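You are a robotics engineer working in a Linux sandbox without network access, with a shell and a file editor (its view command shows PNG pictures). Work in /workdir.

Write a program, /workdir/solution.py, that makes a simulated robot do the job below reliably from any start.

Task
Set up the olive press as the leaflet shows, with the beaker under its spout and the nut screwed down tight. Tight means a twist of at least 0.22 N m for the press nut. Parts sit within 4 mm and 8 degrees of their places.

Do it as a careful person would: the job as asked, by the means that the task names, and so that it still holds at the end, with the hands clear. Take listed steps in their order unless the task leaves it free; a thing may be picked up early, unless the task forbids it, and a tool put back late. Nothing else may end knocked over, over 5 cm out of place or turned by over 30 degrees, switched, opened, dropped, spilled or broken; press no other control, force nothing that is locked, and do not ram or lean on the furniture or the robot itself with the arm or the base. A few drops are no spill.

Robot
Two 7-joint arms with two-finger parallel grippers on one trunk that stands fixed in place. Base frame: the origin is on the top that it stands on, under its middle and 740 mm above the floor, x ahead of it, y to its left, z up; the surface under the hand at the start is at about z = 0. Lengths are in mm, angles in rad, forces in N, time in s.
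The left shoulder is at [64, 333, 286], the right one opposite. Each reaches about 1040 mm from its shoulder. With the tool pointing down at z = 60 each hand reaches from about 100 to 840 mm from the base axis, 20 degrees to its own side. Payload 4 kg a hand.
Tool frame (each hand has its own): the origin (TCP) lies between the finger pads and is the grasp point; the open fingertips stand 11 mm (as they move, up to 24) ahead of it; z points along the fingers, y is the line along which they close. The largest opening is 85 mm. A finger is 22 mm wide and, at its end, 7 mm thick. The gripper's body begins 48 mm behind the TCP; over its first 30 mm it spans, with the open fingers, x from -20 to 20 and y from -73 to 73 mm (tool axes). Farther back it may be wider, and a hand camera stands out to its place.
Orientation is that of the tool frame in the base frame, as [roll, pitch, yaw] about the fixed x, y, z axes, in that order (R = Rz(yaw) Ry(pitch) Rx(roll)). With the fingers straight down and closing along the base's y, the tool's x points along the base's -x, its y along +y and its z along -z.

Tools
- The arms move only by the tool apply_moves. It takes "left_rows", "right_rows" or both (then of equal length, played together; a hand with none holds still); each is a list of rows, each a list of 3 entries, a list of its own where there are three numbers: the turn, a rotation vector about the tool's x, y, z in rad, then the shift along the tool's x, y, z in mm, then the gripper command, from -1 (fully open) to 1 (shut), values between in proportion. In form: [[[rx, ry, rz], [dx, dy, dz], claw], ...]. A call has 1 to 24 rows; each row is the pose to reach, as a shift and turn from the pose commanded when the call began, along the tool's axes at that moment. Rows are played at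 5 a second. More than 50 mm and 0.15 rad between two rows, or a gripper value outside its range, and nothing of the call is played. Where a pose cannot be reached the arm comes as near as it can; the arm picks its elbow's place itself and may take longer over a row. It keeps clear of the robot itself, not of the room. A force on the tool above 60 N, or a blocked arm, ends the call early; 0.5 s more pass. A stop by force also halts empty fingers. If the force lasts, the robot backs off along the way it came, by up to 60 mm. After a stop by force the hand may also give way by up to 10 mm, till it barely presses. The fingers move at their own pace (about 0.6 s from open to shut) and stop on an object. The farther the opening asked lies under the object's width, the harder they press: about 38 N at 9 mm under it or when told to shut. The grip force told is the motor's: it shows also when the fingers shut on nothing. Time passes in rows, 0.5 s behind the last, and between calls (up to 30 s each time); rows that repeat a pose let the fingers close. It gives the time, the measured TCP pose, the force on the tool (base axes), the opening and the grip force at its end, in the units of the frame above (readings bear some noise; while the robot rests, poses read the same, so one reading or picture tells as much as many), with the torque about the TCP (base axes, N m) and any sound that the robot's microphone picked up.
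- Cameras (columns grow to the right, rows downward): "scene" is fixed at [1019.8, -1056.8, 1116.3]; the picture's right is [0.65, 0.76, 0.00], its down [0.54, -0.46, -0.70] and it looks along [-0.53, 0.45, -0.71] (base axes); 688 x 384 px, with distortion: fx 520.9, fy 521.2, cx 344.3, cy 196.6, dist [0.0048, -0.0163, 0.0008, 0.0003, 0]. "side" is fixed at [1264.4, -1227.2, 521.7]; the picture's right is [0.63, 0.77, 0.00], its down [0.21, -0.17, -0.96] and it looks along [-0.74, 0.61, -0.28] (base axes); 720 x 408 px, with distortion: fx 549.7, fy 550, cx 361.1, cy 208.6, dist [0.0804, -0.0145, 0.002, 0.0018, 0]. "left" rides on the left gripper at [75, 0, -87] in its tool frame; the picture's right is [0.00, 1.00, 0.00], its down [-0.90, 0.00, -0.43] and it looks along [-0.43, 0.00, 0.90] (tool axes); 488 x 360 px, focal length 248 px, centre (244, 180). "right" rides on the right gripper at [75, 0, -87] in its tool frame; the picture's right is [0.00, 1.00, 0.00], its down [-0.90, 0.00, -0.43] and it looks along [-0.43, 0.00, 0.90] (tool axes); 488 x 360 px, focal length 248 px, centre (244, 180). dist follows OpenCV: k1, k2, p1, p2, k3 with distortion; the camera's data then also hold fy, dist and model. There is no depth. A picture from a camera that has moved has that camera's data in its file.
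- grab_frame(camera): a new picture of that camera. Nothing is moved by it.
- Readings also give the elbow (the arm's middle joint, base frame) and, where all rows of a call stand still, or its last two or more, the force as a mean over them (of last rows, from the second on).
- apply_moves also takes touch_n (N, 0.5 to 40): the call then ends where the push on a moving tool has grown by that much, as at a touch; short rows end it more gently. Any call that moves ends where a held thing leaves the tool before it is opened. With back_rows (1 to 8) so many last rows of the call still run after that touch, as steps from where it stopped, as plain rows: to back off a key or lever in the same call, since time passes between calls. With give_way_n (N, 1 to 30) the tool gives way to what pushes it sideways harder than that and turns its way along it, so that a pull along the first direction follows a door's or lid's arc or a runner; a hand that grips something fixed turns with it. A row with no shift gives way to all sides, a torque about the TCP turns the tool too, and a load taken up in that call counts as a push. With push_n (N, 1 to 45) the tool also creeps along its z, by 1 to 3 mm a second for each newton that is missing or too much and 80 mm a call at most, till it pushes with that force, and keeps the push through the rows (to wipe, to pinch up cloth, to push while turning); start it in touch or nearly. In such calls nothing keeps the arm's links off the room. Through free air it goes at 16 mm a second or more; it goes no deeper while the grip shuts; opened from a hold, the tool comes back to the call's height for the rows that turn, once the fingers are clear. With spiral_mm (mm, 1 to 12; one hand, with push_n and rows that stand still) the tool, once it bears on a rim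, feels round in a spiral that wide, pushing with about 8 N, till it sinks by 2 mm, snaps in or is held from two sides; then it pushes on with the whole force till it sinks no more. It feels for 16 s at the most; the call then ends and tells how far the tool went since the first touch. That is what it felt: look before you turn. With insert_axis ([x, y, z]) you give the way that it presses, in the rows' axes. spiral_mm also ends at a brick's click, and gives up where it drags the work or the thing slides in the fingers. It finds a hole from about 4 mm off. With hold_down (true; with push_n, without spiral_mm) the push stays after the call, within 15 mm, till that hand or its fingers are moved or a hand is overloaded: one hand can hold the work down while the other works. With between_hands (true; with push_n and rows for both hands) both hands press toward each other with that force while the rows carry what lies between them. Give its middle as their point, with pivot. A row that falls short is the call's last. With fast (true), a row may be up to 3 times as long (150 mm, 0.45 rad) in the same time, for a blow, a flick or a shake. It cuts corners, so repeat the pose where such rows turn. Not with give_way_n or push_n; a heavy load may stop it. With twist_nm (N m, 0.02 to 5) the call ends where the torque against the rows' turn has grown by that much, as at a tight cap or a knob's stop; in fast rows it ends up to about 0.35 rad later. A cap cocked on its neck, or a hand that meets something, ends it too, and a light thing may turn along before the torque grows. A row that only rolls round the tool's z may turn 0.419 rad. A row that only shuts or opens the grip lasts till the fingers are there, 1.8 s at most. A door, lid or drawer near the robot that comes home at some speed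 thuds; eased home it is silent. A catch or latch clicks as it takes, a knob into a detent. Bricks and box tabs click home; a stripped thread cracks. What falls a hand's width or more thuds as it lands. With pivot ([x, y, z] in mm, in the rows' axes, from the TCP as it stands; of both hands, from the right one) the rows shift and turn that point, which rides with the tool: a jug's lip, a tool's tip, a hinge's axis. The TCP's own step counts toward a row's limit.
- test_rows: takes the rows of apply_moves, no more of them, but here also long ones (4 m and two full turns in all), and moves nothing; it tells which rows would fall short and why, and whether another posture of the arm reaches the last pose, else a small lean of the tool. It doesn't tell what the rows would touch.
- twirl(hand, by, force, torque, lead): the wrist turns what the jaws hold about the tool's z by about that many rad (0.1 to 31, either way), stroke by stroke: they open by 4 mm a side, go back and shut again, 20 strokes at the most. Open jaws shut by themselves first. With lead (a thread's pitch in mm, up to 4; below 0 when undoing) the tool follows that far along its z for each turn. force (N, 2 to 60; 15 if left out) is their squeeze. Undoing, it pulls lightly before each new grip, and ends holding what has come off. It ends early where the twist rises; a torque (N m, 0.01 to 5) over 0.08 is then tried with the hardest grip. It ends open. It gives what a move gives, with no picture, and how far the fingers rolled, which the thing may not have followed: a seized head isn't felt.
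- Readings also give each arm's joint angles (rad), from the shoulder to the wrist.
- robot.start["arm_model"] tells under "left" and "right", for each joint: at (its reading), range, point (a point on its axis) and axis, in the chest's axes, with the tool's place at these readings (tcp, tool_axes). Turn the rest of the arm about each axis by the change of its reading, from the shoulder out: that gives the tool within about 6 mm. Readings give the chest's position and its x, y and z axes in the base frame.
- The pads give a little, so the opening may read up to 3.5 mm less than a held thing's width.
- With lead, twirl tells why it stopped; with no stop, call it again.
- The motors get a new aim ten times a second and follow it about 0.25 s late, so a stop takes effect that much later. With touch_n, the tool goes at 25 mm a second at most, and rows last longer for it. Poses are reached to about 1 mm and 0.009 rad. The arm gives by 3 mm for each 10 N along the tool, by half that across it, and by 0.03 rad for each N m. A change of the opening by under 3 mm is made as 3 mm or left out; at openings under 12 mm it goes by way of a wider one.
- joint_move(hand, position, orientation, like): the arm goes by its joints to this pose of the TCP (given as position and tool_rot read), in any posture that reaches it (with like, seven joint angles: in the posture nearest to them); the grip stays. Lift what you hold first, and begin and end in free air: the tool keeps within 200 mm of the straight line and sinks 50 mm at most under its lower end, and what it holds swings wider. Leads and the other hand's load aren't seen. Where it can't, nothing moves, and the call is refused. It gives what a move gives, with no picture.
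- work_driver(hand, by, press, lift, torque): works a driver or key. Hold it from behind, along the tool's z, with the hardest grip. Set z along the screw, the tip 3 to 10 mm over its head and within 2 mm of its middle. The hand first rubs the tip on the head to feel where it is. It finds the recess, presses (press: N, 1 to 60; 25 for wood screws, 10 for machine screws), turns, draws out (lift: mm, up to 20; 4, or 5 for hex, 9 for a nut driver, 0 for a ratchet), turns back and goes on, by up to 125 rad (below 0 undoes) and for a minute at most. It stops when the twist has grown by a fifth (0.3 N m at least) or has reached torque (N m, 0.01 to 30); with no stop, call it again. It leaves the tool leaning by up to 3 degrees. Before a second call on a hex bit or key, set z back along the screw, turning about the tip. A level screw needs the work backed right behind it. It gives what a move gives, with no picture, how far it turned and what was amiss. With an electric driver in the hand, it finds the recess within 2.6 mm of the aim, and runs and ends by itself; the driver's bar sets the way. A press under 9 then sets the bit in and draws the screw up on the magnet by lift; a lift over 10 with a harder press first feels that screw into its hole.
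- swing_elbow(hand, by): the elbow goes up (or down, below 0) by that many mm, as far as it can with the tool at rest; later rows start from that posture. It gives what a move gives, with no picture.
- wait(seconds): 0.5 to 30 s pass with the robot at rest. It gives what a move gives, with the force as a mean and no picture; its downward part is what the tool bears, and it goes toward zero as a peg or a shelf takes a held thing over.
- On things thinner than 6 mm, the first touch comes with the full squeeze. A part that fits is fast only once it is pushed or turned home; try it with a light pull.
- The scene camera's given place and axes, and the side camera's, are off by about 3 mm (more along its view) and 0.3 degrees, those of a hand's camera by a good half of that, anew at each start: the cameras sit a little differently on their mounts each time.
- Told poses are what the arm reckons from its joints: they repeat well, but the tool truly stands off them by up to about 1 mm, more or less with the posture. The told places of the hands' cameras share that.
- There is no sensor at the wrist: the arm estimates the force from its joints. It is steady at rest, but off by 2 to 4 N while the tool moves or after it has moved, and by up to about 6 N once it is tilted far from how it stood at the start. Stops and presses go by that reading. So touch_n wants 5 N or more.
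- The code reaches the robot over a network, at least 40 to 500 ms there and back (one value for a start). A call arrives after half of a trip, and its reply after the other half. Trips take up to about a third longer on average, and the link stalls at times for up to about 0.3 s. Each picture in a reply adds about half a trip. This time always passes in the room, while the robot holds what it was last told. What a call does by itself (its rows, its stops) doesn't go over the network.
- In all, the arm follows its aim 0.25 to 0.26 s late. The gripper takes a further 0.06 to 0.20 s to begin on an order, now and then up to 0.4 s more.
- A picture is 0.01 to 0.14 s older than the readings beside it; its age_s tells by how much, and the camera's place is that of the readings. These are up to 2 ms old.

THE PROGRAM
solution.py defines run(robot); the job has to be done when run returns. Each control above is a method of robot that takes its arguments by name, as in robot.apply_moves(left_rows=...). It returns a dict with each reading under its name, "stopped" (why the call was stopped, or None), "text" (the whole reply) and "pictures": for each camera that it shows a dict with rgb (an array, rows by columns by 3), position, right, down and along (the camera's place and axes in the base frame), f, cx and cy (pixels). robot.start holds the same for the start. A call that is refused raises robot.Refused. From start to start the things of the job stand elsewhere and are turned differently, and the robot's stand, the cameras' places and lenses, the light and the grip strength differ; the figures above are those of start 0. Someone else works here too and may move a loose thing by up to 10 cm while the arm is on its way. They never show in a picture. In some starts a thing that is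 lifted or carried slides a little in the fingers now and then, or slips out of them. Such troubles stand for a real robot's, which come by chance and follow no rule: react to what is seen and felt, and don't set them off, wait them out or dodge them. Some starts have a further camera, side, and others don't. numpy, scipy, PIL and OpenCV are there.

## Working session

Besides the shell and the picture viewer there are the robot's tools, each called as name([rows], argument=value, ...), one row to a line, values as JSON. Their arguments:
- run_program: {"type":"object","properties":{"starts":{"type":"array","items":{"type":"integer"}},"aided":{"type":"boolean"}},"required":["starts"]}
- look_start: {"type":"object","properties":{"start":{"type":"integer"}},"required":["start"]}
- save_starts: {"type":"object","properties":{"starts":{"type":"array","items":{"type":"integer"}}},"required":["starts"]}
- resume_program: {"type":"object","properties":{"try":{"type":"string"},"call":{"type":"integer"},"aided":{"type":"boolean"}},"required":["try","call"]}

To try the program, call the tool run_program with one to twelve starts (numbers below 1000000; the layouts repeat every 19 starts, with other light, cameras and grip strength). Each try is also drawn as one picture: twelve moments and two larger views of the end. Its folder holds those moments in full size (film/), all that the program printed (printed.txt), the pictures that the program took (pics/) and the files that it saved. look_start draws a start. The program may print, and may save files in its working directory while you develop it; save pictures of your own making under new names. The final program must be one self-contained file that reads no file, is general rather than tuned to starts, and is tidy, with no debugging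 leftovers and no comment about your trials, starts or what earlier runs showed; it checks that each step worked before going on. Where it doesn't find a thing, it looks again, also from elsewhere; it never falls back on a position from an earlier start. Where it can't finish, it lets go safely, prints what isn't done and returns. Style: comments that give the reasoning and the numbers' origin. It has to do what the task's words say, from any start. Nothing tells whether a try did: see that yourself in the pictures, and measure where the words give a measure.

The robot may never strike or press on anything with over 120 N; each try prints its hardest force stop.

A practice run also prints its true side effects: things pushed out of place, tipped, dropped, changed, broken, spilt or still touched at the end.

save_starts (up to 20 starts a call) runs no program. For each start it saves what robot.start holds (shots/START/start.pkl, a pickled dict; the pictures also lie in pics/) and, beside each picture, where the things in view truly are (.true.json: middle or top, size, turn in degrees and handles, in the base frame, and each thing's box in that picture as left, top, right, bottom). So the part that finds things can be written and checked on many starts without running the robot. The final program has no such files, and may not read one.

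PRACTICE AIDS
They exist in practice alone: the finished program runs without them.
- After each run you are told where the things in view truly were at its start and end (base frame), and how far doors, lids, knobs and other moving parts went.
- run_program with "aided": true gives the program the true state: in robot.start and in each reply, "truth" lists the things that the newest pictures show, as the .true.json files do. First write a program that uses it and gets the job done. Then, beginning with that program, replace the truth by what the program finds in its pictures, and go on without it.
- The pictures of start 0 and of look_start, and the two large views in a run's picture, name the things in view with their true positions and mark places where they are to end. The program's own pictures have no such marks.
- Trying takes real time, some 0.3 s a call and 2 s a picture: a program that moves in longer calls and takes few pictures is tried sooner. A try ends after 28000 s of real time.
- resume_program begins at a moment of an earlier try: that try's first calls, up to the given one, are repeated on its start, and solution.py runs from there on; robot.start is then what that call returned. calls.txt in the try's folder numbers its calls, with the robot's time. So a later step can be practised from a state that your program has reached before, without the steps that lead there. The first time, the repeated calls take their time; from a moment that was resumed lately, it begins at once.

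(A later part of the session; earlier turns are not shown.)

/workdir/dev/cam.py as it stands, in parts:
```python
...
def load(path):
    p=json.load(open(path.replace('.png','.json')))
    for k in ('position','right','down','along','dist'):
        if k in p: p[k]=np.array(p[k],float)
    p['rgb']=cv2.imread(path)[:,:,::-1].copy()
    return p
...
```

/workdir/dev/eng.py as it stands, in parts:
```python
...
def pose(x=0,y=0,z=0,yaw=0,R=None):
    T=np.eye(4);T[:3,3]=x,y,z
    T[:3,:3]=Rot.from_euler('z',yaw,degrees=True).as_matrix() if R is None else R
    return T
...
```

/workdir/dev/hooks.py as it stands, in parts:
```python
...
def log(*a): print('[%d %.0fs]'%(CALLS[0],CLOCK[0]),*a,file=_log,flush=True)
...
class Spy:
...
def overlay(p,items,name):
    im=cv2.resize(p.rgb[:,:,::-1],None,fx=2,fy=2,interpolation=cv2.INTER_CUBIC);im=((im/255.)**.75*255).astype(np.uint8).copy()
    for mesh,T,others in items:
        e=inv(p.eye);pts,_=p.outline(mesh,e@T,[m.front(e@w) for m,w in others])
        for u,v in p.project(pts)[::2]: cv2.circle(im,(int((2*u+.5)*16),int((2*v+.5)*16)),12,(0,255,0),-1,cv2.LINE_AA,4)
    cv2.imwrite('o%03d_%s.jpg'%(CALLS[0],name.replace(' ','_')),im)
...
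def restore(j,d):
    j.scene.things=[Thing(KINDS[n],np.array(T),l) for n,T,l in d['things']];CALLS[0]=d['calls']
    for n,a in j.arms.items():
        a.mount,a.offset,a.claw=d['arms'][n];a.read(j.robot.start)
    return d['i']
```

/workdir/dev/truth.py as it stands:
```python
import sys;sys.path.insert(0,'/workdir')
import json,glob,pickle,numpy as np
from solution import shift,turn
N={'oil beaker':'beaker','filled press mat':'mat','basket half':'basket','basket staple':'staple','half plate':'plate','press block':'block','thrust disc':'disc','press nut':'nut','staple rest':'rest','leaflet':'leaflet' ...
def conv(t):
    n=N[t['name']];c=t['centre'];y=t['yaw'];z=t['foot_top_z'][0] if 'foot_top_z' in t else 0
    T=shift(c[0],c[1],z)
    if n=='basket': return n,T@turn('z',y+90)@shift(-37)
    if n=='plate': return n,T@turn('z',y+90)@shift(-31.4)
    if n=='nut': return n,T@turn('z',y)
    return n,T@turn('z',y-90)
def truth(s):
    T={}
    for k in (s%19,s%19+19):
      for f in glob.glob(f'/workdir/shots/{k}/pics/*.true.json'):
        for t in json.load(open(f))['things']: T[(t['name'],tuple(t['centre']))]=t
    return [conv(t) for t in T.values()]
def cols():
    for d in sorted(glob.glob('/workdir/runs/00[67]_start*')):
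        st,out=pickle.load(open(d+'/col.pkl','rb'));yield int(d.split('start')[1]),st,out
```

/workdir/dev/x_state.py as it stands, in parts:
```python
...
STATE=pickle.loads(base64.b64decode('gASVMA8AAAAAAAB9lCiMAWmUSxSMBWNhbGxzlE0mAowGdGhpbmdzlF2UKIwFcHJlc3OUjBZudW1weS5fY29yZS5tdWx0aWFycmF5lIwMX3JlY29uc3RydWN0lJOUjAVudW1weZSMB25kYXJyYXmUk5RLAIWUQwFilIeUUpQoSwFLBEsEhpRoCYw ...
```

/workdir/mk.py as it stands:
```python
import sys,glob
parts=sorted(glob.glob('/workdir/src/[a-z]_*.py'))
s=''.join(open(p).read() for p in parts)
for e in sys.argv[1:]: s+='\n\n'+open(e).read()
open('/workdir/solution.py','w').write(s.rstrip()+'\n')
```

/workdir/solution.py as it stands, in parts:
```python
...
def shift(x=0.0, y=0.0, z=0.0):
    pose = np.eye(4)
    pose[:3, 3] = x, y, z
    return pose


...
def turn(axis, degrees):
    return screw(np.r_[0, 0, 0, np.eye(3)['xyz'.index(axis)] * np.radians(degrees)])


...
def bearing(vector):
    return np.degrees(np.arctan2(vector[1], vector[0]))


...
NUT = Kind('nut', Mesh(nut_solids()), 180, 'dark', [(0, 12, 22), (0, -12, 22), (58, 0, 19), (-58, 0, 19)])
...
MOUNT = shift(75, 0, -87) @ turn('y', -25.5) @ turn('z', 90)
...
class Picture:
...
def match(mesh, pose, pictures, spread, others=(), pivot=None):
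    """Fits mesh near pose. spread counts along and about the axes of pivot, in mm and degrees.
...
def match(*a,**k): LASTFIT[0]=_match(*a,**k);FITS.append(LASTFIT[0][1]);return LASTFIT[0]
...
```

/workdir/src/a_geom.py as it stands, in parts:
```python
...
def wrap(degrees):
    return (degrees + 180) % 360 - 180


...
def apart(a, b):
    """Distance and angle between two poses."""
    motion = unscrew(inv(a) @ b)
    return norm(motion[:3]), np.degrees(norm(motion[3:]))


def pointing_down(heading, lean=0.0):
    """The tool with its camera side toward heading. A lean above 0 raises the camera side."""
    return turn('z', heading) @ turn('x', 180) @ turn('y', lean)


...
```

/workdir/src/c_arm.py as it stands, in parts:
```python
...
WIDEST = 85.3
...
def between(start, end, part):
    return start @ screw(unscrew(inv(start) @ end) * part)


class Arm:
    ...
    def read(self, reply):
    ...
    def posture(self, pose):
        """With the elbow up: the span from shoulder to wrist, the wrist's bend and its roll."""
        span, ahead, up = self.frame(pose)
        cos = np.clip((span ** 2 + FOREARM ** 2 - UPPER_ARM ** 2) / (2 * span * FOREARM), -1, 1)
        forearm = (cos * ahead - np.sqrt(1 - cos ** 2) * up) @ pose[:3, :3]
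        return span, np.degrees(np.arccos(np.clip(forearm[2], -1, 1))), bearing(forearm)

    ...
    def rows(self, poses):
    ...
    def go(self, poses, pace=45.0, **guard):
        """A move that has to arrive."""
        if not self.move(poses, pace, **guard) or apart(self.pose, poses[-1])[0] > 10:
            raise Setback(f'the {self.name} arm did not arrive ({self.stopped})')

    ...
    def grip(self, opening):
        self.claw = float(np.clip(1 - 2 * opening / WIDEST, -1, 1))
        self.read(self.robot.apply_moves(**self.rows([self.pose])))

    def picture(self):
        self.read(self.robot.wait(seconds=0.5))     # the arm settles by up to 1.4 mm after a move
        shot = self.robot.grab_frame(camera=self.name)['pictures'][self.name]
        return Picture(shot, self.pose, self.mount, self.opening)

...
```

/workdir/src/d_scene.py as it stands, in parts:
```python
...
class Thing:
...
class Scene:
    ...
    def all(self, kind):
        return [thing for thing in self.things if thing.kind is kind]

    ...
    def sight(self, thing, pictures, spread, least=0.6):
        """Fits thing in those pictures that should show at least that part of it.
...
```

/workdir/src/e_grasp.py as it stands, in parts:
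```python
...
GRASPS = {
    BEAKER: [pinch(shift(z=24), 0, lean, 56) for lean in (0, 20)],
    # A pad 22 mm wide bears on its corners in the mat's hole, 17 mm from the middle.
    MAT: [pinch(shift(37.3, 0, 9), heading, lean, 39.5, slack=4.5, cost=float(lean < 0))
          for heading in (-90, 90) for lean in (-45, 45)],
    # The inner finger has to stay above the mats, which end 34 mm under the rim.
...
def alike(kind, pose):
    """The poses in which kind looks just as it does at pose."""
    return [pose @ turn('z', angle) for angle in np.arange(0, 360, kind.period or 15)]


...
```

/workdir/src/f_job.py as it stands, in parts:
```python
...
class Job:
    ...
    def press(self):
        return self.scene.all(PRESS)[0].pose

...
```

View /workdir/v/a.png

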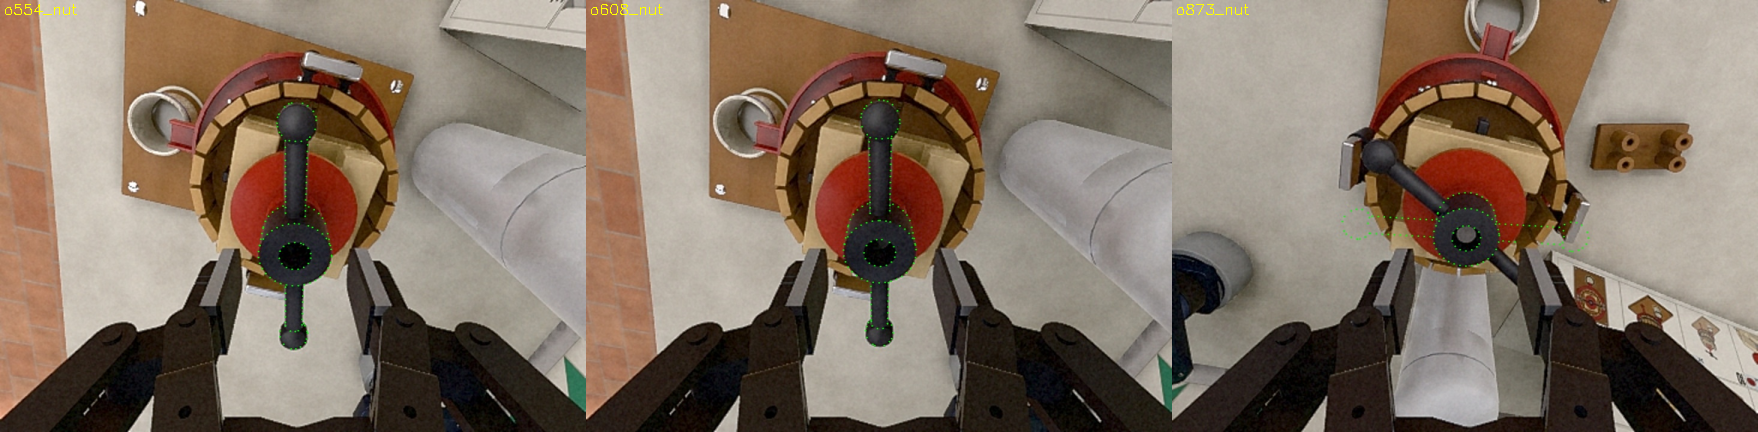

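```bash
cd /workdir; python3 mk.py; ls runs/014_start1/pics | tail -14; cd dev; cat > t_nut.py <<'E'
from truth import *
from solution import *
st=pickle.load(open('/workdir/runs/013_start1/state20.pkl','rb'));mount,off,_=st['arms']['right']
for f in sorted(glob.glob('/workdir/runs/014_start1/pics/*right.png'))[-7:]:
    p=json.load(open(f[:-3]+'json'));p['rgb']=cv2.imread(f)[:,:,::-1].copy()
    T=shift(*p['position']);T[:3,:3]=Rotation.from_matrix(np.array([p['right'],p['down'],p['along']]).T).as_matrix()
    tool=T@inv(MOUNT);pic=Picture(p,tool,mount,40)
    r=max((match(NUT.mesh,shift(245,-300,199)@turn('z',y),[pic],(1,1,1,.5,.5,4)) for y in range(-140,-60,6)),key=lambda r:r[1])
    print(f[-14:],'tool yaw %.1f nut %.1f z %.1f share %.2f'%(bearing(tool[:,0]),bearing(r[0][:,0]),r[0][2,3],r[1]))
E
python3 t_nut.py; tail -32 ../runs/014_start1/log.txt | grep "r 1 " | cut -c1-200
```

```text
796_right.json
796_right.png
814_right.json
814_right.png
849_right.json
849_right.png
872_right.json
872_right.png
896_right.json
896_right.png
919_right.json
919_right.png
937_right.json
937_right.png
/796_right.png tool yaw -76.3 nut -76.0 z 199.7 share 0.96
/814_right.png tool yaw -76.1 nut -75.9 z 198.8 share 0.95
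/849_right.png tool yaw 47.5 nut -109.4 z 198.7 share 0.87
/872_right.png tool yaw 38.5 nut -110.5 z 198.8 share 0.86
/896_right.png tool yaw 29.3 nut -108.1 z 198.7 share 0.91
/919_right.png tool yaw 20.6 nut -114.7 z 198.5 share 0.88
/937_right.png tool yaw 14.3 nut -120.3 z 199.0 share 0.90
[737 1352s]     r 1  [ 245.  -300.1  227.8] F [ 3.  -0.6  0.8] Mz -0.07 el [   2. -422.  692.] w 34.0 31.9 
[756 1388s]     r 1  [ 244.9 -299.7  227.2] F [ 0.2 -1.5  0.7] Mz 0.03 el [  -3. -415.  693.] w 34.0 31.6 
```

```bash
cd /workdir; cat > dev/x_nut.py <<'E'
def run(robot):
    j=Job(Spy(robot));restore(j,STATE);arm=j.arms['right'];nut=j.scene.all(NUT)[0];rb=j.robot
    def mom(n=4):
        m=[]
        for i in range(n): arm.read(rb.wait(seconds=.5));m.append(arm.moment[2])
        return '%.2f+-%.2f'%(np.mean(m),np.std(m))
    def insp():
        pic=arm.picture()
        nut.pose,sh=max((j.scene.sight(Thing(NUT,nut.pose@turn('z',a)),[pic],(.5,.5,1.5,1,1,4),0) for a in (0,)),key=lambda r:r[1] or 0)
        nut.pose,sh,_=match(NUT.mesh,nut.pose,[pic],(.5,.5,1.5,1,1,6));overlay(LAST[0],[(NUT.mesh,nut.pose,[])],'nut')
        log('nut',(inv(j.press)@nut.pose)[:3,3],'yaw %.1f'%bearing(nut.pose[:,0]),sh)
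    j.scene.things.remove(nut)
    g=GRASPS[NUT][0]
    def extra(r): return [l for l in r['text'].split('\n') if not l.startswith(('left','right','chest','clock'))]
    try:
      arm.grip(46);arm.go([shift(z=22)@arm.pose]);insp()
      tool=max((q@g.tool@turn('z',38) for q in alike(NUT,nut.pose)),key=lambda t:-abs(arm.posture(t)[2]-90))
      tool=shift(*j.press[:2,3],tool[2,3]+3)@pointing_down(bearing(tool[:,0]))
      for k in range(13):
        up=shift(z=20)@tool;arm.claw=1-2*46/WIDEST
        arm.go([between(shift(z=up[2,3]-arm.pose[2,3])@arm.pose,up,0)]+[up@turn('z',a) for a in np.arange(wrap(bearing(tool[:,0])-bearing(arm.pose[:,0])-120)+120,0,-7.9)]+[up,tool]);arm.grip(0)
        p=arm.pose;r=rb.apply_moves(**arm.rows([p@shift(z=a/180)@turn('z',a) for a in np.arange(7.5,181,7.5)]),twist_nm=.45);arm.read(r)
        log('stroke',k,'turned %.1f'%apart(p,arm.pose)[1],'z',arm.pose[2,3].round(1),'F',arm.force,'M',arm.moment[2],'w',arm.opening,np.degrees(arm.joints[6]).round(),arm.elbow,extra(r))
        if arm.stopped and arm.pose[2,3]<231.5: break
        arm.grip(46);tool=shift(z=-1)@tool
      log('rest',mom());nut.pose=shift(245,-300,199)@turn('z',bearing(arm.pose[:,0])+43);insp()
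      for i in range(30):
        p=arm.pose;r=rb.apply_moves(**arm.rows([p@turn('z',1.5),p@turn('z',3)]));arm.read(r);m=arm.moment[2]
        log('   step %.1f'%apart(p,arm.pose)[1],'M',m,mom(3),'yaw %.1f'%bearing(arm.pose[:,0]),'w',arm.opening,arm.force,extra(r))
        if i%5==4: nut.pose=shift(245,-300,199)@turn('z',bearing(arm.pose[:,0])+44);insp()
        if m>2.5 or any('crack' in l for l in extra(r)): break
      arm.grip(46);log('open',mom())
    except Exception as e: log(traceback.format_exc())
    arm.grip(46);arm.go([shift(z=40)@arm.pose],pace=10);insp()
E
python3 mk.py dev/hooks.py dev/x_state.py dev/x_nut.py
```

```text
(no output)
```

resume_program(try="013_start1", call=550)

```text
start 1: the program ran to its end; ended at 1303 s after 155 calls; force stops 0; side effects: none; picture: runs/015_start1/film.png
truly, at the start (base frame, mm): oil beaker middle [183.0, -697.0, 23.0], turned 90.0 degrees; filled press mat middle [428.0, -511.0, 12.0], turned 106.0 degrees; filled press mat middle [439.0, -688.0, 12.0], turned 97.0 degrees; basket half middle [206.0, -525.0, 40.0], turned 91.0 degrees; basket staple middle [302.0, -522.0, 37.0], turned 105.0 degrees; half plate middle [466.0, -98.0, 16.0], turned 97.0 degrees; basket half middle [155.0, -71.0, 40.0], turned 93.0 degrees; basket staple middle [288.0, -467.0, 37.0], turned 105.0 degrees; half plate middle [445.0, 58.0, 16.0], turned 85.0 degrees; press block middle [335.0, -157.0, 12.0], turned 80.0 degrees; press block middle [309.0, -80.0, 12.0], turned 86.0 degrees; press block middle [325.0, -18.0, 12.0], turned 93.0 degrees; press block middle [269.0, 41.0, 12.0], turned 111.0 degrees; thrust disc middle [279.0, -705.0, 9.0], turned 83.0 degrees; press nut middle [286.0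, 148.0, 11.0], turned 172.0 degrees; staple rest middle [295.0, -495.0, 20.0], turned 105.0 degrees
truly, at the end (base frame, mm): oil beaker middle [374.0, -300.0, 39.0], turned -158.0 degrees; basket half middle [282.0, -300.0, 115.0], turned -91.0 degrees; basket staple middle [246.0, -218.0, 140.0], turned -90.0 degrees; half plate middle [214.0, -300.0, 137.0], turned 90.0 degrees; basket half middle [207.0, -300.0, 115.0], turned 90.0 degrees; basket staple middle [245.0, -383.0, 140.0], turned 91.0 degrees; half plate middle [276.0, -300.0, 137.0], turned -90.0 degrees; press block middle [275.0, -299.0, 169.0], turned -179.0 degrees; press block middle [246.0, -330.0, 145.0], turned 90.0 degrees; press block middle [246.0, -268.0, 145.0], turned 90.0 degrees; press block middle [213.0, -299.0, 169.0], turned -179.0 degrees; thrust disc middle [245.0, -299.0, 190.0], turned 126.0 degrees; press nut middle [245.0, -300.0, 210.0], turned -162.0 degrees; staple rest middle [295.0, -495.0, 20.0], turned 105.0 degrees
```

```bash
cd /workdir/runs; grep -v "^\[[0-9]* [0-9]*s\]     r 1 " 015_start1/log.txt | cut -c1-240
```

```text
[554 1007s] nut [  0.1  -0.  209.8] yaw -75.8 0.9407894736842105
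[557 1020s] stroke 0 turned 179.8 z 239.4 F [ 3.1 -3.9  0.2] M -0.17 w 33.6 -105.0 [ -33. -266.  691.] []
[562 1035s] stroke 1 turned 180.0 z 238.2 F [ 1.1 -3.9  0.1] M 0.04 w 32.9 -108.0 [ -31.9 -276.9  692.9] []
[567 1050s] stroke 2 turned 179.9 z 238.2 F [ 0.4 -4.8  4.8] M -0.01 w 32.9 -110.0 [ -31.  -284.8  694.2] []
[572 1066s] stroke 3 turned 179.9 z 235.9 F [-0.1  0.9  1.4] M -0.26 w 32.9 -111.0 [ -30.9 -296.8  696.2] []
[577 1081s] stroke 4 turned 179.9 z 235.6 F [0.1 0.2 0.9] M 0.1 w 32.9 -113.0 [ -30.9 -305.   696. ] []
[582 1097s] stroke 5 turned 179.8 z 234.5 F [ 1.2 -1.6  2.3] M -0.08 w 32.9 -115.0 [ -28.1 -311.1  697. ] []
[587 1113s] stroke 6 turned 179.7 z 233.3 F [ 1.3 -0.4  2.3] M -0.12 w 32.9 -116.0 [ -28.  -313.7  697. ] []
[592 1129s] stroke 7 turned 179.7 z 233.1 F [ 0.  -2.3  5.2] M -0.13 w 32.9 -117.0 [ -28.  -320.1  696.9] []
[597 1145s] stroke 8 turned 179.8 z 231.0 F [1.4 0.3 2.8] M -0.15 w 32.9 -118.0 [ -25.9 -328.   698. ] []
[602 1160s] stroke 9 turned 179.7 z 231.1 F [-0.2 -0.6  0.9] M -0.14 w 32.9 -119.0 [ -25.9 -332.9  697.9] []
[607 1177s] stroke 10 turned 179.7 z 229.9 F [ 1.6 -0.5  1.3] M -0.13 w 32.9 -120.0 [ -24.1 -337.   698. ] []
[612 1189s]     r 24 {'twist_nm': 0.45} [ 245.3 -300.1  228.8] F [ 1.6 -0.2  1.5] Mz -0.26 el [ -16. -376.  697.] w 32.9 32.1 stopped in row 7 (right hand): the torque grew by the amount asked; the commanded pose is 
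[612 1189s] stroke 11 turned 42.5 z 229.1 F [ 1.6 -0.2  1.5] M -0.26 w 32.9 9.0 [ -16.1 -376.   697.1] ['stopped in row 7 (right hand): the torque grew by the amount asked; the commanded pose is now the measured one']
[616 1194s] rest -0.27+-0.16
[618 1196s] nut [ -0.   -0.4 199. ] yaw 68.9 0.921161825726141
[622 1201s]    step 1.8 M 0.57 0.24+-0.26 yaw 22.0 w 32.9 [ 1.1 -1.2  1.9] []
[626 1206s]    step 1.8 M 0.8 0.17+-0.22 yaw 19.1 w 32.9 [ 1.6 -0.4  1. ] []
[630 1211s]    step 1.7 M 0.86 0.36+-0.12 yaw 16.2 w 32.9 [ 1.9 -1.6  1.7] []
[634 1216s]    step 1.4 M 1.02 0.57+-0.16 yaw 13.4 w 32.9 [ 1.3 -1.3  1.2] []
[638 1222s]    step 1.4 M 1.01 0.39+-0.25 yaw 10.6 w 32.9 [0.8 0.3 0.7] []
[640 1223s] nut [ -0.1  -0.4 198.8] yaw 54.9 0.8806584362139918
[644 1228s]    step 1.3 M 1.23 0.58+-0.18 yaw 7.6 w 32.9 [1.  0.4 0.7] []
[648 1233s]    step 1.3 M 1.29 0.80+-0.14 yaw 4.7 w 32.9 [ 1.2 -1.8  1.1] []
[652 1238s]    step 1.2 M 1.28 0.74+-0.36 yaw 1.9 w 32.9 [ 0.8 -0.7  1.6] []
[656 1244s]    step 1.4 M 1.71 0.80+-0.29 yaw -1.3 w 32.9 [ 0.9 -1.   1.5] []
[660 1249s]    step 1.0 M 1.51 0.75+-0.06 yaw -3.9 w 32.9 [ 1.1 -2.6  1. ] []
[662 1250s] nut [ -0.3  -0.3 198.7] yaw 41.0 0.9159663865546218
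[666 1255s]    step 1.2 M 1.6 0.88+-0.15 yaw -6.7 w 32.9 [ 0.9 -1.5  1.2] []
[670 1260s]    step 1.3 M 1.9 1.16+-0.17 yaw -9.9 w 32.9 [ 0.8 -0.9  0.9] []
[674 1266s]    step 0.9 M 1.78 1.15+-0.23 yaw -12.4 w 32.9 [ 0.6 -2.1  1.7] []
[678 1271s]    step 1.1 M 2.05 1.39+-0.21 yaw -15.3 w 32.9 [ 1.  -2.6  1.2] []
[682 1276s]    step 1.0 M 2.07 1.44+-0.16 yaw -18.2 w 32.9 [ 1.6 -2.2  1.4] []
[684 1277s] nut [ -0.2  -0.3 198.9] yaw 27.1 0.9541666666666667
[688 1283s]    step 1.0 M 2.02 1.49+-0.24 yaw -21.0 w 32.9 [ 0.7 -3.2  1. ] []
[692 1288s]    step 1.0 M 2.25 1.69+-0.22 yaw -23.7 w 32.9 [ 1.1 -2.5  1.3] []
[696 1293s]    step 1.0 M 2.55 1.89+-0.21 yaw -26.6 w 32.9 [ 1.3 -2.8  1.4] []
[701 1299s] open 1.20+-0.07
[705 1303s] nut [ -0.   -0.4 199.3] yaw 17.9 0.9393939393939394
```

```bash
cd /workdir; ls; ls src dev runs; wc -l src/*; cat src/a_geom.py
```

```text
dev
mk.py
pics
runs
shots
solution.py
src
start0
v
dev:
base0.py
bundle.pkl
bundle.py
cam.py
colst.py
colv.py
det0.pkl
det8.pkl
det9.pkl
embed.py
eng.py
fing.pkl
fing.py
fing2.py
hooks.py
leafm.py
meas.pkl
meas.py
mont.py
p7.png
p8.png
pressd.pkl
pressd.py
rect.py
showm.py
stats.py
t_cal.py
t_det.py
t_det2.py
t_e.py
t_nut.py
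t_plan.py
t_scene.py
t_wall.py
truth.py
x_collect.py
x_mat.py
x_nut.py
x_run.py
x_state.py
x_t.py
zoom.py

runs:
002_start0
003_start0
004_start0
006_start0
007_start1
007_start12
007_start13
007_start15
007_start18
007_start2
007_start4
007_start6
007_start8
007_start9
008_start0
009_start0
010_start0
011_start0
012_start0
013_start1
013_start2
013_start8
014_start1
015_start1

src:
a_geom.py
b_vision.py
c_arm.py
d_scene.py
e_grasp.py
f_job.py
  297 src/a_geom.py
  232 src/b_vision.py
  163 src/c_arm.py
  107 src/d_scene.py
  108 src/e_grasp.py
  244 src/f_job.py
 1151 total
"""Sets up the olive press as its leaflet shows.

The parts are found with the hand cameras: a plan view of each is matched against the picture, and
its edges are then fitted in 3D. Every part is looked at again before it is picked, measured in the
fingers before it is set down, and measured once more where it lies. Grasps, and the arm that makes
them, are chosen by the room that the hand has at both ends of the carry.

Lengths are in mm, forces in N, angles in degrees unless they come from or go to the robot.
A pose is a 4 x 4 matrix in the base frame.
"""
import itertools
from dataclasses import dataclass
from functools import cached_property

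import cv2
import numpy as np
from numpy.linalg import inv, norm
from scipy.spatial.distance import cdist
from scipy.spatial.transform import Rotation


# ------------------------------------------------------------------------------------------ poses

def shift(x=0.0, y=0.0, z=0.0):
    pose = np.eye(4)
    pose[:3, 3] = x, y, z
    return pose


def screw(motion):
    """The pose for a shift (mm) and a rotation vector (rad), given as six numbers."""
    pose = shift(*motion[:3])
    pose[:3, :3] = Rotation.from_rotvec(motion[3:]).as_matrix()
    return pose


def unscrew(pose):
    return np.r_[pose[:3, 3], Rotation.from_matrix(pose[:3, :3]).as_rotvec()]


def turn(axis, degrees):
    return screw(np.r_[0, 0, 0, np.eye(3)['xyz'.index(axis)] * np.radians(degrees)])


def moved(pose, points):
    return points @ pose[:3, :3].T + pose[:3, 3]


def wrap(degrees):
    return (degrees + 180) % 360 - 180


def bearing(vector):
    return np.degrees(np.arctan2(vector[1], vector[0]))


def apart(a, b):
    """Distance and angle between two poses."""
    motion = unscrew(inv(a) @ b)
    return norm(motion[:3]), np.degrees(norm(motion[3:]))


def pointing_down(heading, lean=0.0):
    """The tool with its camera side toward heading. A lean above 0 raises the camera side."""
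    return turn('z', heading) @ turn('x', 180) @ turn('y', lean)


# ----------------------------------------------------------------------------------------- shapes

def prism(corners, bottom, top, pose=np.eye(4), hub=None):
    """Corners run anticlockwise and are all in sight of hub. Returns points and triangles."""
    corners = np.array(corners, float)
    hub = corners.mean(0) if hub is None else hub
    n = len(corners)
    points = np.vstack([np.c_[corners, np.full(n, bottom)], np.c_[corners, np.full(n, top)],
                        [[*hub, bottom], [*hub, top]]])
    i = np.arange(n)
    j, low = (i + 1) % n, np.full(n, 2 * n)
    faces = [(i, j, j + n), (i, j + n, i + n), (j, i, low), (i + n, j + n, low + 1)]
    return moved(pose, points), np.vstack([np.column_stack(face) for face in faces])


def box(x0, x1, y0, y1, z0, z1, pose=np.eye(4)):
    return prism([(x0, y0), (x1, y0), (x1, y1), (x0, y1)], z0, z1, pose)


def lathe(profile, sides=48, pose=np.eye(4)):
    """Turns an anticlockwise profile of (radius, z) about z. Returns points and triangles."""
    radius, z = np.array(profile, float).T
    radius = np.maximum(radius, 1e-3) * (1 + (np.pi / sides) ** 2 / 3)  # keeps the mean radius
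    angle = np.arange(sides) * 2 * np.pi / sides
    points = np.stack([np.outer(radius, np.cos(angle)), np.outer(radius, np.sin(angle)),
                       np.outer(z, np.ones(sides))], -1).reshape(-1, 3)
    ring, i = np.mgrid[:len(z), :sides].reshape(2, -1)
    a, b, j = ring * sides, (ring + 1) % len(z) * sides, (i + 1) % sides
    return moved(pose, points), np.vstack([np.c_[a + i, a + j, b + j], np.c_[a + i, b + j, b + i]])


def tube(inner, outer, bottom, top, sides=32, pose=np.eye(4)):
    return lathe([(inner, bottom), (outer, bottom), (outer, top), (inner, top)], sides, pose)


def merged(solids):
    starts = np.cumsum([0] + [len(points) for points, _ in solids])
    return (np.vstack([points for points, _ in solids]),
            np.vstack([faces + start for (_, faces), start in zip(solids, starts)]))


class Mesh:
    """Closed solids, with their edges for matching and points on their skin for keeping clear."""

    def __init__(self, solids):
        self.points, self.faces = merged(solids)
        a, b, c = self.points[self.faces].transpose(1, 0, 2)
        cross = np.cross(b - a, c - a)
        self.areas = norm(cross, axis=1) / 2
        self.normals = cross / (2 * self.areas[:, None] + 1e-12)
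        # Each edge of a closed solid belongs to two triangles, which sorting puts side by side.
        ends = np.sort(self.faces[:, [0, 1, 1, 2, 2, 0]].reshape(-1, 2), axis=1)
        order = np.lexsort(ends.T)
        self.edges, self.sides = ends[order[::2]], order.reshape(-1, 2) // 3
        self.sharp = np.einsum('ij,ij->i', *self.normals[self.sides.T]) < 0.75  # bends by over 40

    @cached_property
    def skin(self):
        """Things come closest at their edges, so those get a point every 1.5 mm, faces far fewer."""
        rim, _ = along(self.points[self.edges[self.sharp]], 1.5)
        random = np.random.default_rng(0)
        chosen = random.choice(len(self.faces), int(self.areas.sum() / 30), p=self.areas / self.areas.sum())
        mix = random.dirichlet([1, 1, 1], len(chosen))
        return np.vstack([rim, np.einsum('ij,ijk->ik', mix, self.points[self.faces[chosen]])])

    @cached_property
    def plan(self):
        """Points on the edges that show from straight above, and their directions."""
        above = turn('x', 180) @ shift(z=-1e4)
        points, directions = along(self.contour(above), 2.0)
        shown = ~hidden(points, self.front(above)) & (abs(directions[:, 2]) < 0.9)
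        return moved(inv(above), points[shown]), directions[shown] @ above[:3, :3]

    def facing(self, pose):
        """Which triangles face an eye at the origin when the mesh stands at pose."""
        return np.einsum('ij,ij->i', self.normals, self.points[self.faces[:, 0]] - inv(pose)[:3, 3]) < 0

    def front(self, pose):
        return moved(pose, self.points)[self.faces[self.facing(pose)]]

    def contour(self, pose):
        """The lines of its silhouette and of the sharp edges that face that eye."""
        one, other = self.facing(pose)[self.sides.T]
        return moved(pose, self.points)[self.edges[(one != other) | one & self.sharp]]


def hidden(points, triangles):
    """Which points lie behind any of the triangles, for an eye at the origin that these face."""
    a, b, c = triangles.transpose(1, 0, 2)
    normal = np.cross(b - a, c - a)
    behind = points @ normal.T < np.einsum('ij,ij->i', normal, a) - 0.15 * norm(normal, axis=1)
    for start, end in ((a, b), (b, c), (c, a)):
        behind &= points @ np.cross(start, end).T <= 0
    return behind.any(1)


def along(lines, spacing, lengths=None):
    """Evenly spaced points on lines (n x 2 x 3), and the direction of the line at each."""
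    spans = lines[:, 1] - lines[:, 0]
    lengths = norm(spans, axis=1) if lengths is None else lengths
    ends = np.cumsum(lengths)
    marks = np.arange(spacing / 2, lengths.sum(), spacing)
    line = np.minimum(np.searchsorted(ends, marks), len(lines) - 1)
    points = lines[line, 1] - spans[line] * ((ends[line] - marks) / lengths[line])[:, None]
    return points, spans[line] / norm(spans[line], axis=1, keepdims=True)


# The sizes below were measured in close pictures of the parts. Each part has its origin on its
# underside: halves on the axis of the whole, with their body toward +x, others in their middle.

TABLE = (-40.0, 530.0, -1000.0, 350.0)    # x and y of the table's top, as far as parts are sought
BOARD_TOP, TRAY_FLOOR, SPINDLE_TOP = 15.0, 75.5, 216.5
BEAKER_RING = 128.4         # from the spindle to the middle of the ring under the spout
LUG = (12.0, 82.5, 68.0)    # the mouth of a basket half's lug
STAPLE_SEAT = 28.0          # from a staple's tips to the underside of its head


def press_solids():
    """The origin is on the table under the spindle, with x toward the spout."""
    tray = [(0, 70), (92, 70), (92, 83), (89, 83), (89, TRAY_FLOOR), (0, TRAY_FLOOR)]
    spindle = [(0, TRAY_FLOOR), (6.8, TRAY_FLOOR), (6.8, 211), (5.1, SPINDLE_TOP), (0, SPINDLE_TOP)]
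    return ([box(-100, 185, -105, 105, 0, BOARD_TOP), lathe(tray, 64), lathe(spindle, 16),
             tube(29, 33, BOARD_TOP, BOARD_TOP + 0.1, pose=shift(BEAKER_RING)),
             box(91, 113.5, -10.5, 10.5, 68, 77)]
            + [box(74.5, 80.5, -6, 6, TRAY_FLOOR, 82, turn('z', a)) for a in (0, 55, 125, 180, 235, 305)]
            + [box(-2, 2, y - 5, y + 5, TRAY_FLOOR, 79) for y in (-68, 68)])


def mat_solids():
    """A ring of 21 to 57 mm radius and 23 mm height, its edges rounded by 3 mm."""
    corners = [(54, 3, -90), (54, 20, 0), (24, 20, 90), (24, 3, 180)]
    return [lathe([(r + 3 * np.cos(a), z + 3 * np.sin(a)) for r, z, start in corners
                   for a in np.radians(start + np.arange(0, 91, 30))], 36)]


def basket_solids():
    staves = [box(64, 71.5, -9.7, 9.7, 0, 80, turn('z', 19.4 * i)) for i in range(-4, 5)]
    return staves + [tube(4.8, 7.2, 40, LUG[2], 16, shift(LUG[0], y)) for y in (-LUG[1], LUG[1])]


def staple_solids():
    legs = [tube(0, 3, 0, STAPLE_SEAT, 12, shift(x)) for x in (-LUG[0], LUG[0])]
    return legs + [box(-17, 17, -4, 4, STAPLE_SEAT, 46)]


def rest_solids():
    return [box(-26, 26, -50, 50, 0, 11)] + [tube(4.5, 8.8, 11, 40, 16, shift(x, y))
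                                             for x in (-12, 12) for y in (-28, 28)]


def plate_solids():
    rim = [(61 * np.cos(a), 61 * np.sin(a)) for a in np.radians(np.linspace(-88.4, 88.4, 25))]
    notch = [(1.7, 9.4), (7, 9.4), (10, 4), (10, -4), (7, -9.4), (1.7, -9.4)]
    return [prism(rim + notch, 0, 12, hub=(14, 0)), box(25, 49, -3.6, 3.6, 12, 32)]


def nut_solids():
    ball = [(8 * np.cos(a), 58.5 + 8 * np.sin(a)) for a in np.radians(np.linspace(-55, 90, 7))]
    return [tube(7.4, 17, 0, 22)] + [lathe([(0, 16), (4.5, 16)] + ball, 12, shift(z=13) @ turn('y', a))
                                     for a in (-90, 90)]


SHEET = turn('z', 90) @ turn('x', 60)   # the leaflet leans back by 30 degrees; x is across, y up it


def leaflet_solids():
    """The origin is the middle of its foot. Its twelve frames and its plan count as edges too."""
    frames = [(103 * i, 103 * i + 103, 90 * j + 7, 90 * j + 97) for i in range(-2, 2) for j in range(3)]
    return ([box(-214, 214, 0, 312, -2, 0, SHEET), box(128, 179, 14, 83, 0.1, 0.2, SHEET)]
            + [box(*frame, 0, 0.1, SHEET) for frame in frames])


def hand_boxes(opening):
    """The hand as boxes (x0, x1, y0, y1, z0, z1) in the tool frame, for the side y > 0."""
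    # The fingers swing on links of 57.5 mm, so their tips go from 11 to 24 mm ahead as they shut.
    tip = tip_ahead(opening)
    face = opening / 2
    return np.array([
        (-11, 11, face, face + 7.5, tip - 40, tip),                 # pad
        (-7.5, 7.5, face, face + 13, tip - 40, tip - 8),            # rib behind the pad
        (-19.5, 19.5, face, face + 15, -48, tip - 39),              # knuckle
        (-13.5, 13.5, face, face + 32, -48, tip - 40),              # outer link, in three steps
        (-13.5, 13.5, 0, min(face + 48, 73), -64, -48),
        (-13.5, 13.5, 0, 64 + opening / 9, -100, -64),
        (-20, 20, 0, max(face + 15, 42), -78, -48),                 # palm
        (-32, 32, 0, 42, -105, -78),
        (-46, 46, 0, 46, -340, -105),                               # wrist
        (-56, -33, 0, 17, -122, -84),                               # plug
        (30, 98, 0, 16, -130, -84),                                 # camera on its bracket
        (35, 83, 0, 46, -170, -140)])                               # the wrist's own camera


def tip_ahead(opening):
    return np.sqrt(57.5 ** 2 - (opening / 2 - 5.65) ** 2) - 33


def hand_solids(boxes):
    return [box(x0, x1, *sorted((side * y0, side * y1)), z0, z1)
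            for x0, x1, y0, y1, z0, z1 in boxes for side in (-1, 1)]


@dataclass(eq=False)
class Kind:
    name: str
    mesh: Mesh
    period: float   # it looks the same again after this turn; 0 if it is round
    colour: object  # a hue in degrees as Picture.likeness reckons it, 'dark' or 'grey'
    spots: list     # points on top of it that show this colour


def around(radius, z):
    return [(radius, 0, z), (0, radius, z), (-radius, 0, z), (0, -radius, z)]


PRESS = Kind('press', Mesh(press_solids()), 360, 8, around(45, TRAY_FLOOR))
LEAFLET = Kind('leaflet', Mesh(leaflet_solids()), 360, 42,
               moved(SHEET, np.array([(137, 26, 0), (170, 26, 0), (45, 26, 0), (84, 41, 0)])))
REST = Kind('staple rest', Mesh(rest_solids()), 180, 45, [(21, 0, 11), (-21, 0, 11), (0, 45, 11), (0, -45, 11)])
BEAKER = Kind('beaker', Mesh([lathe([(0, 0), (23, 0), (26, 3), (28, 46), (25, 46), (24, 4), (0, 4)])]),
              0, 'grey', around(20, 40))
MAT = Kind('mat', Mesh(mat_solids()), 0, 71, around(39, 23))
BASKET = Kind('basket half', Mesh(basket_solids()), 360, 52, [(68, 0, 80), (36, 57, 80), (36, -57, 80)])
STAPLE = Kind('staple', Mesh(staple_solids()), 180, 'grey', [(0, 0, 46), (10, 0, 46), (-10, 0, 46)])
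PLATE = Kind('half plate', Mesh(plate_solids()), 360, 42, [(16, 0, 12), (15, 42, 12), (15, -42, 12)])
BLOCK = Kind('block', Mesh([box(-42, 42, -12, 12, 0, 24)]), 180, 60, [(0, 0, 24), (34, 0, 24), (-34, 0, 24)])
DISC = Kind('thrust disc', Mesh([lathe([(8, 0), (38, 0), (38, 6), (16, 6), (16, 18), (8, 18)])]),
            0, 8, around(29, 6))
NUT = Kind('nut', Mesh(nut_solids()), 180, 'dark', [(0, 12, 22), (0, -12, 22), (58, 0, 19), (-58, 0, 19)])
```

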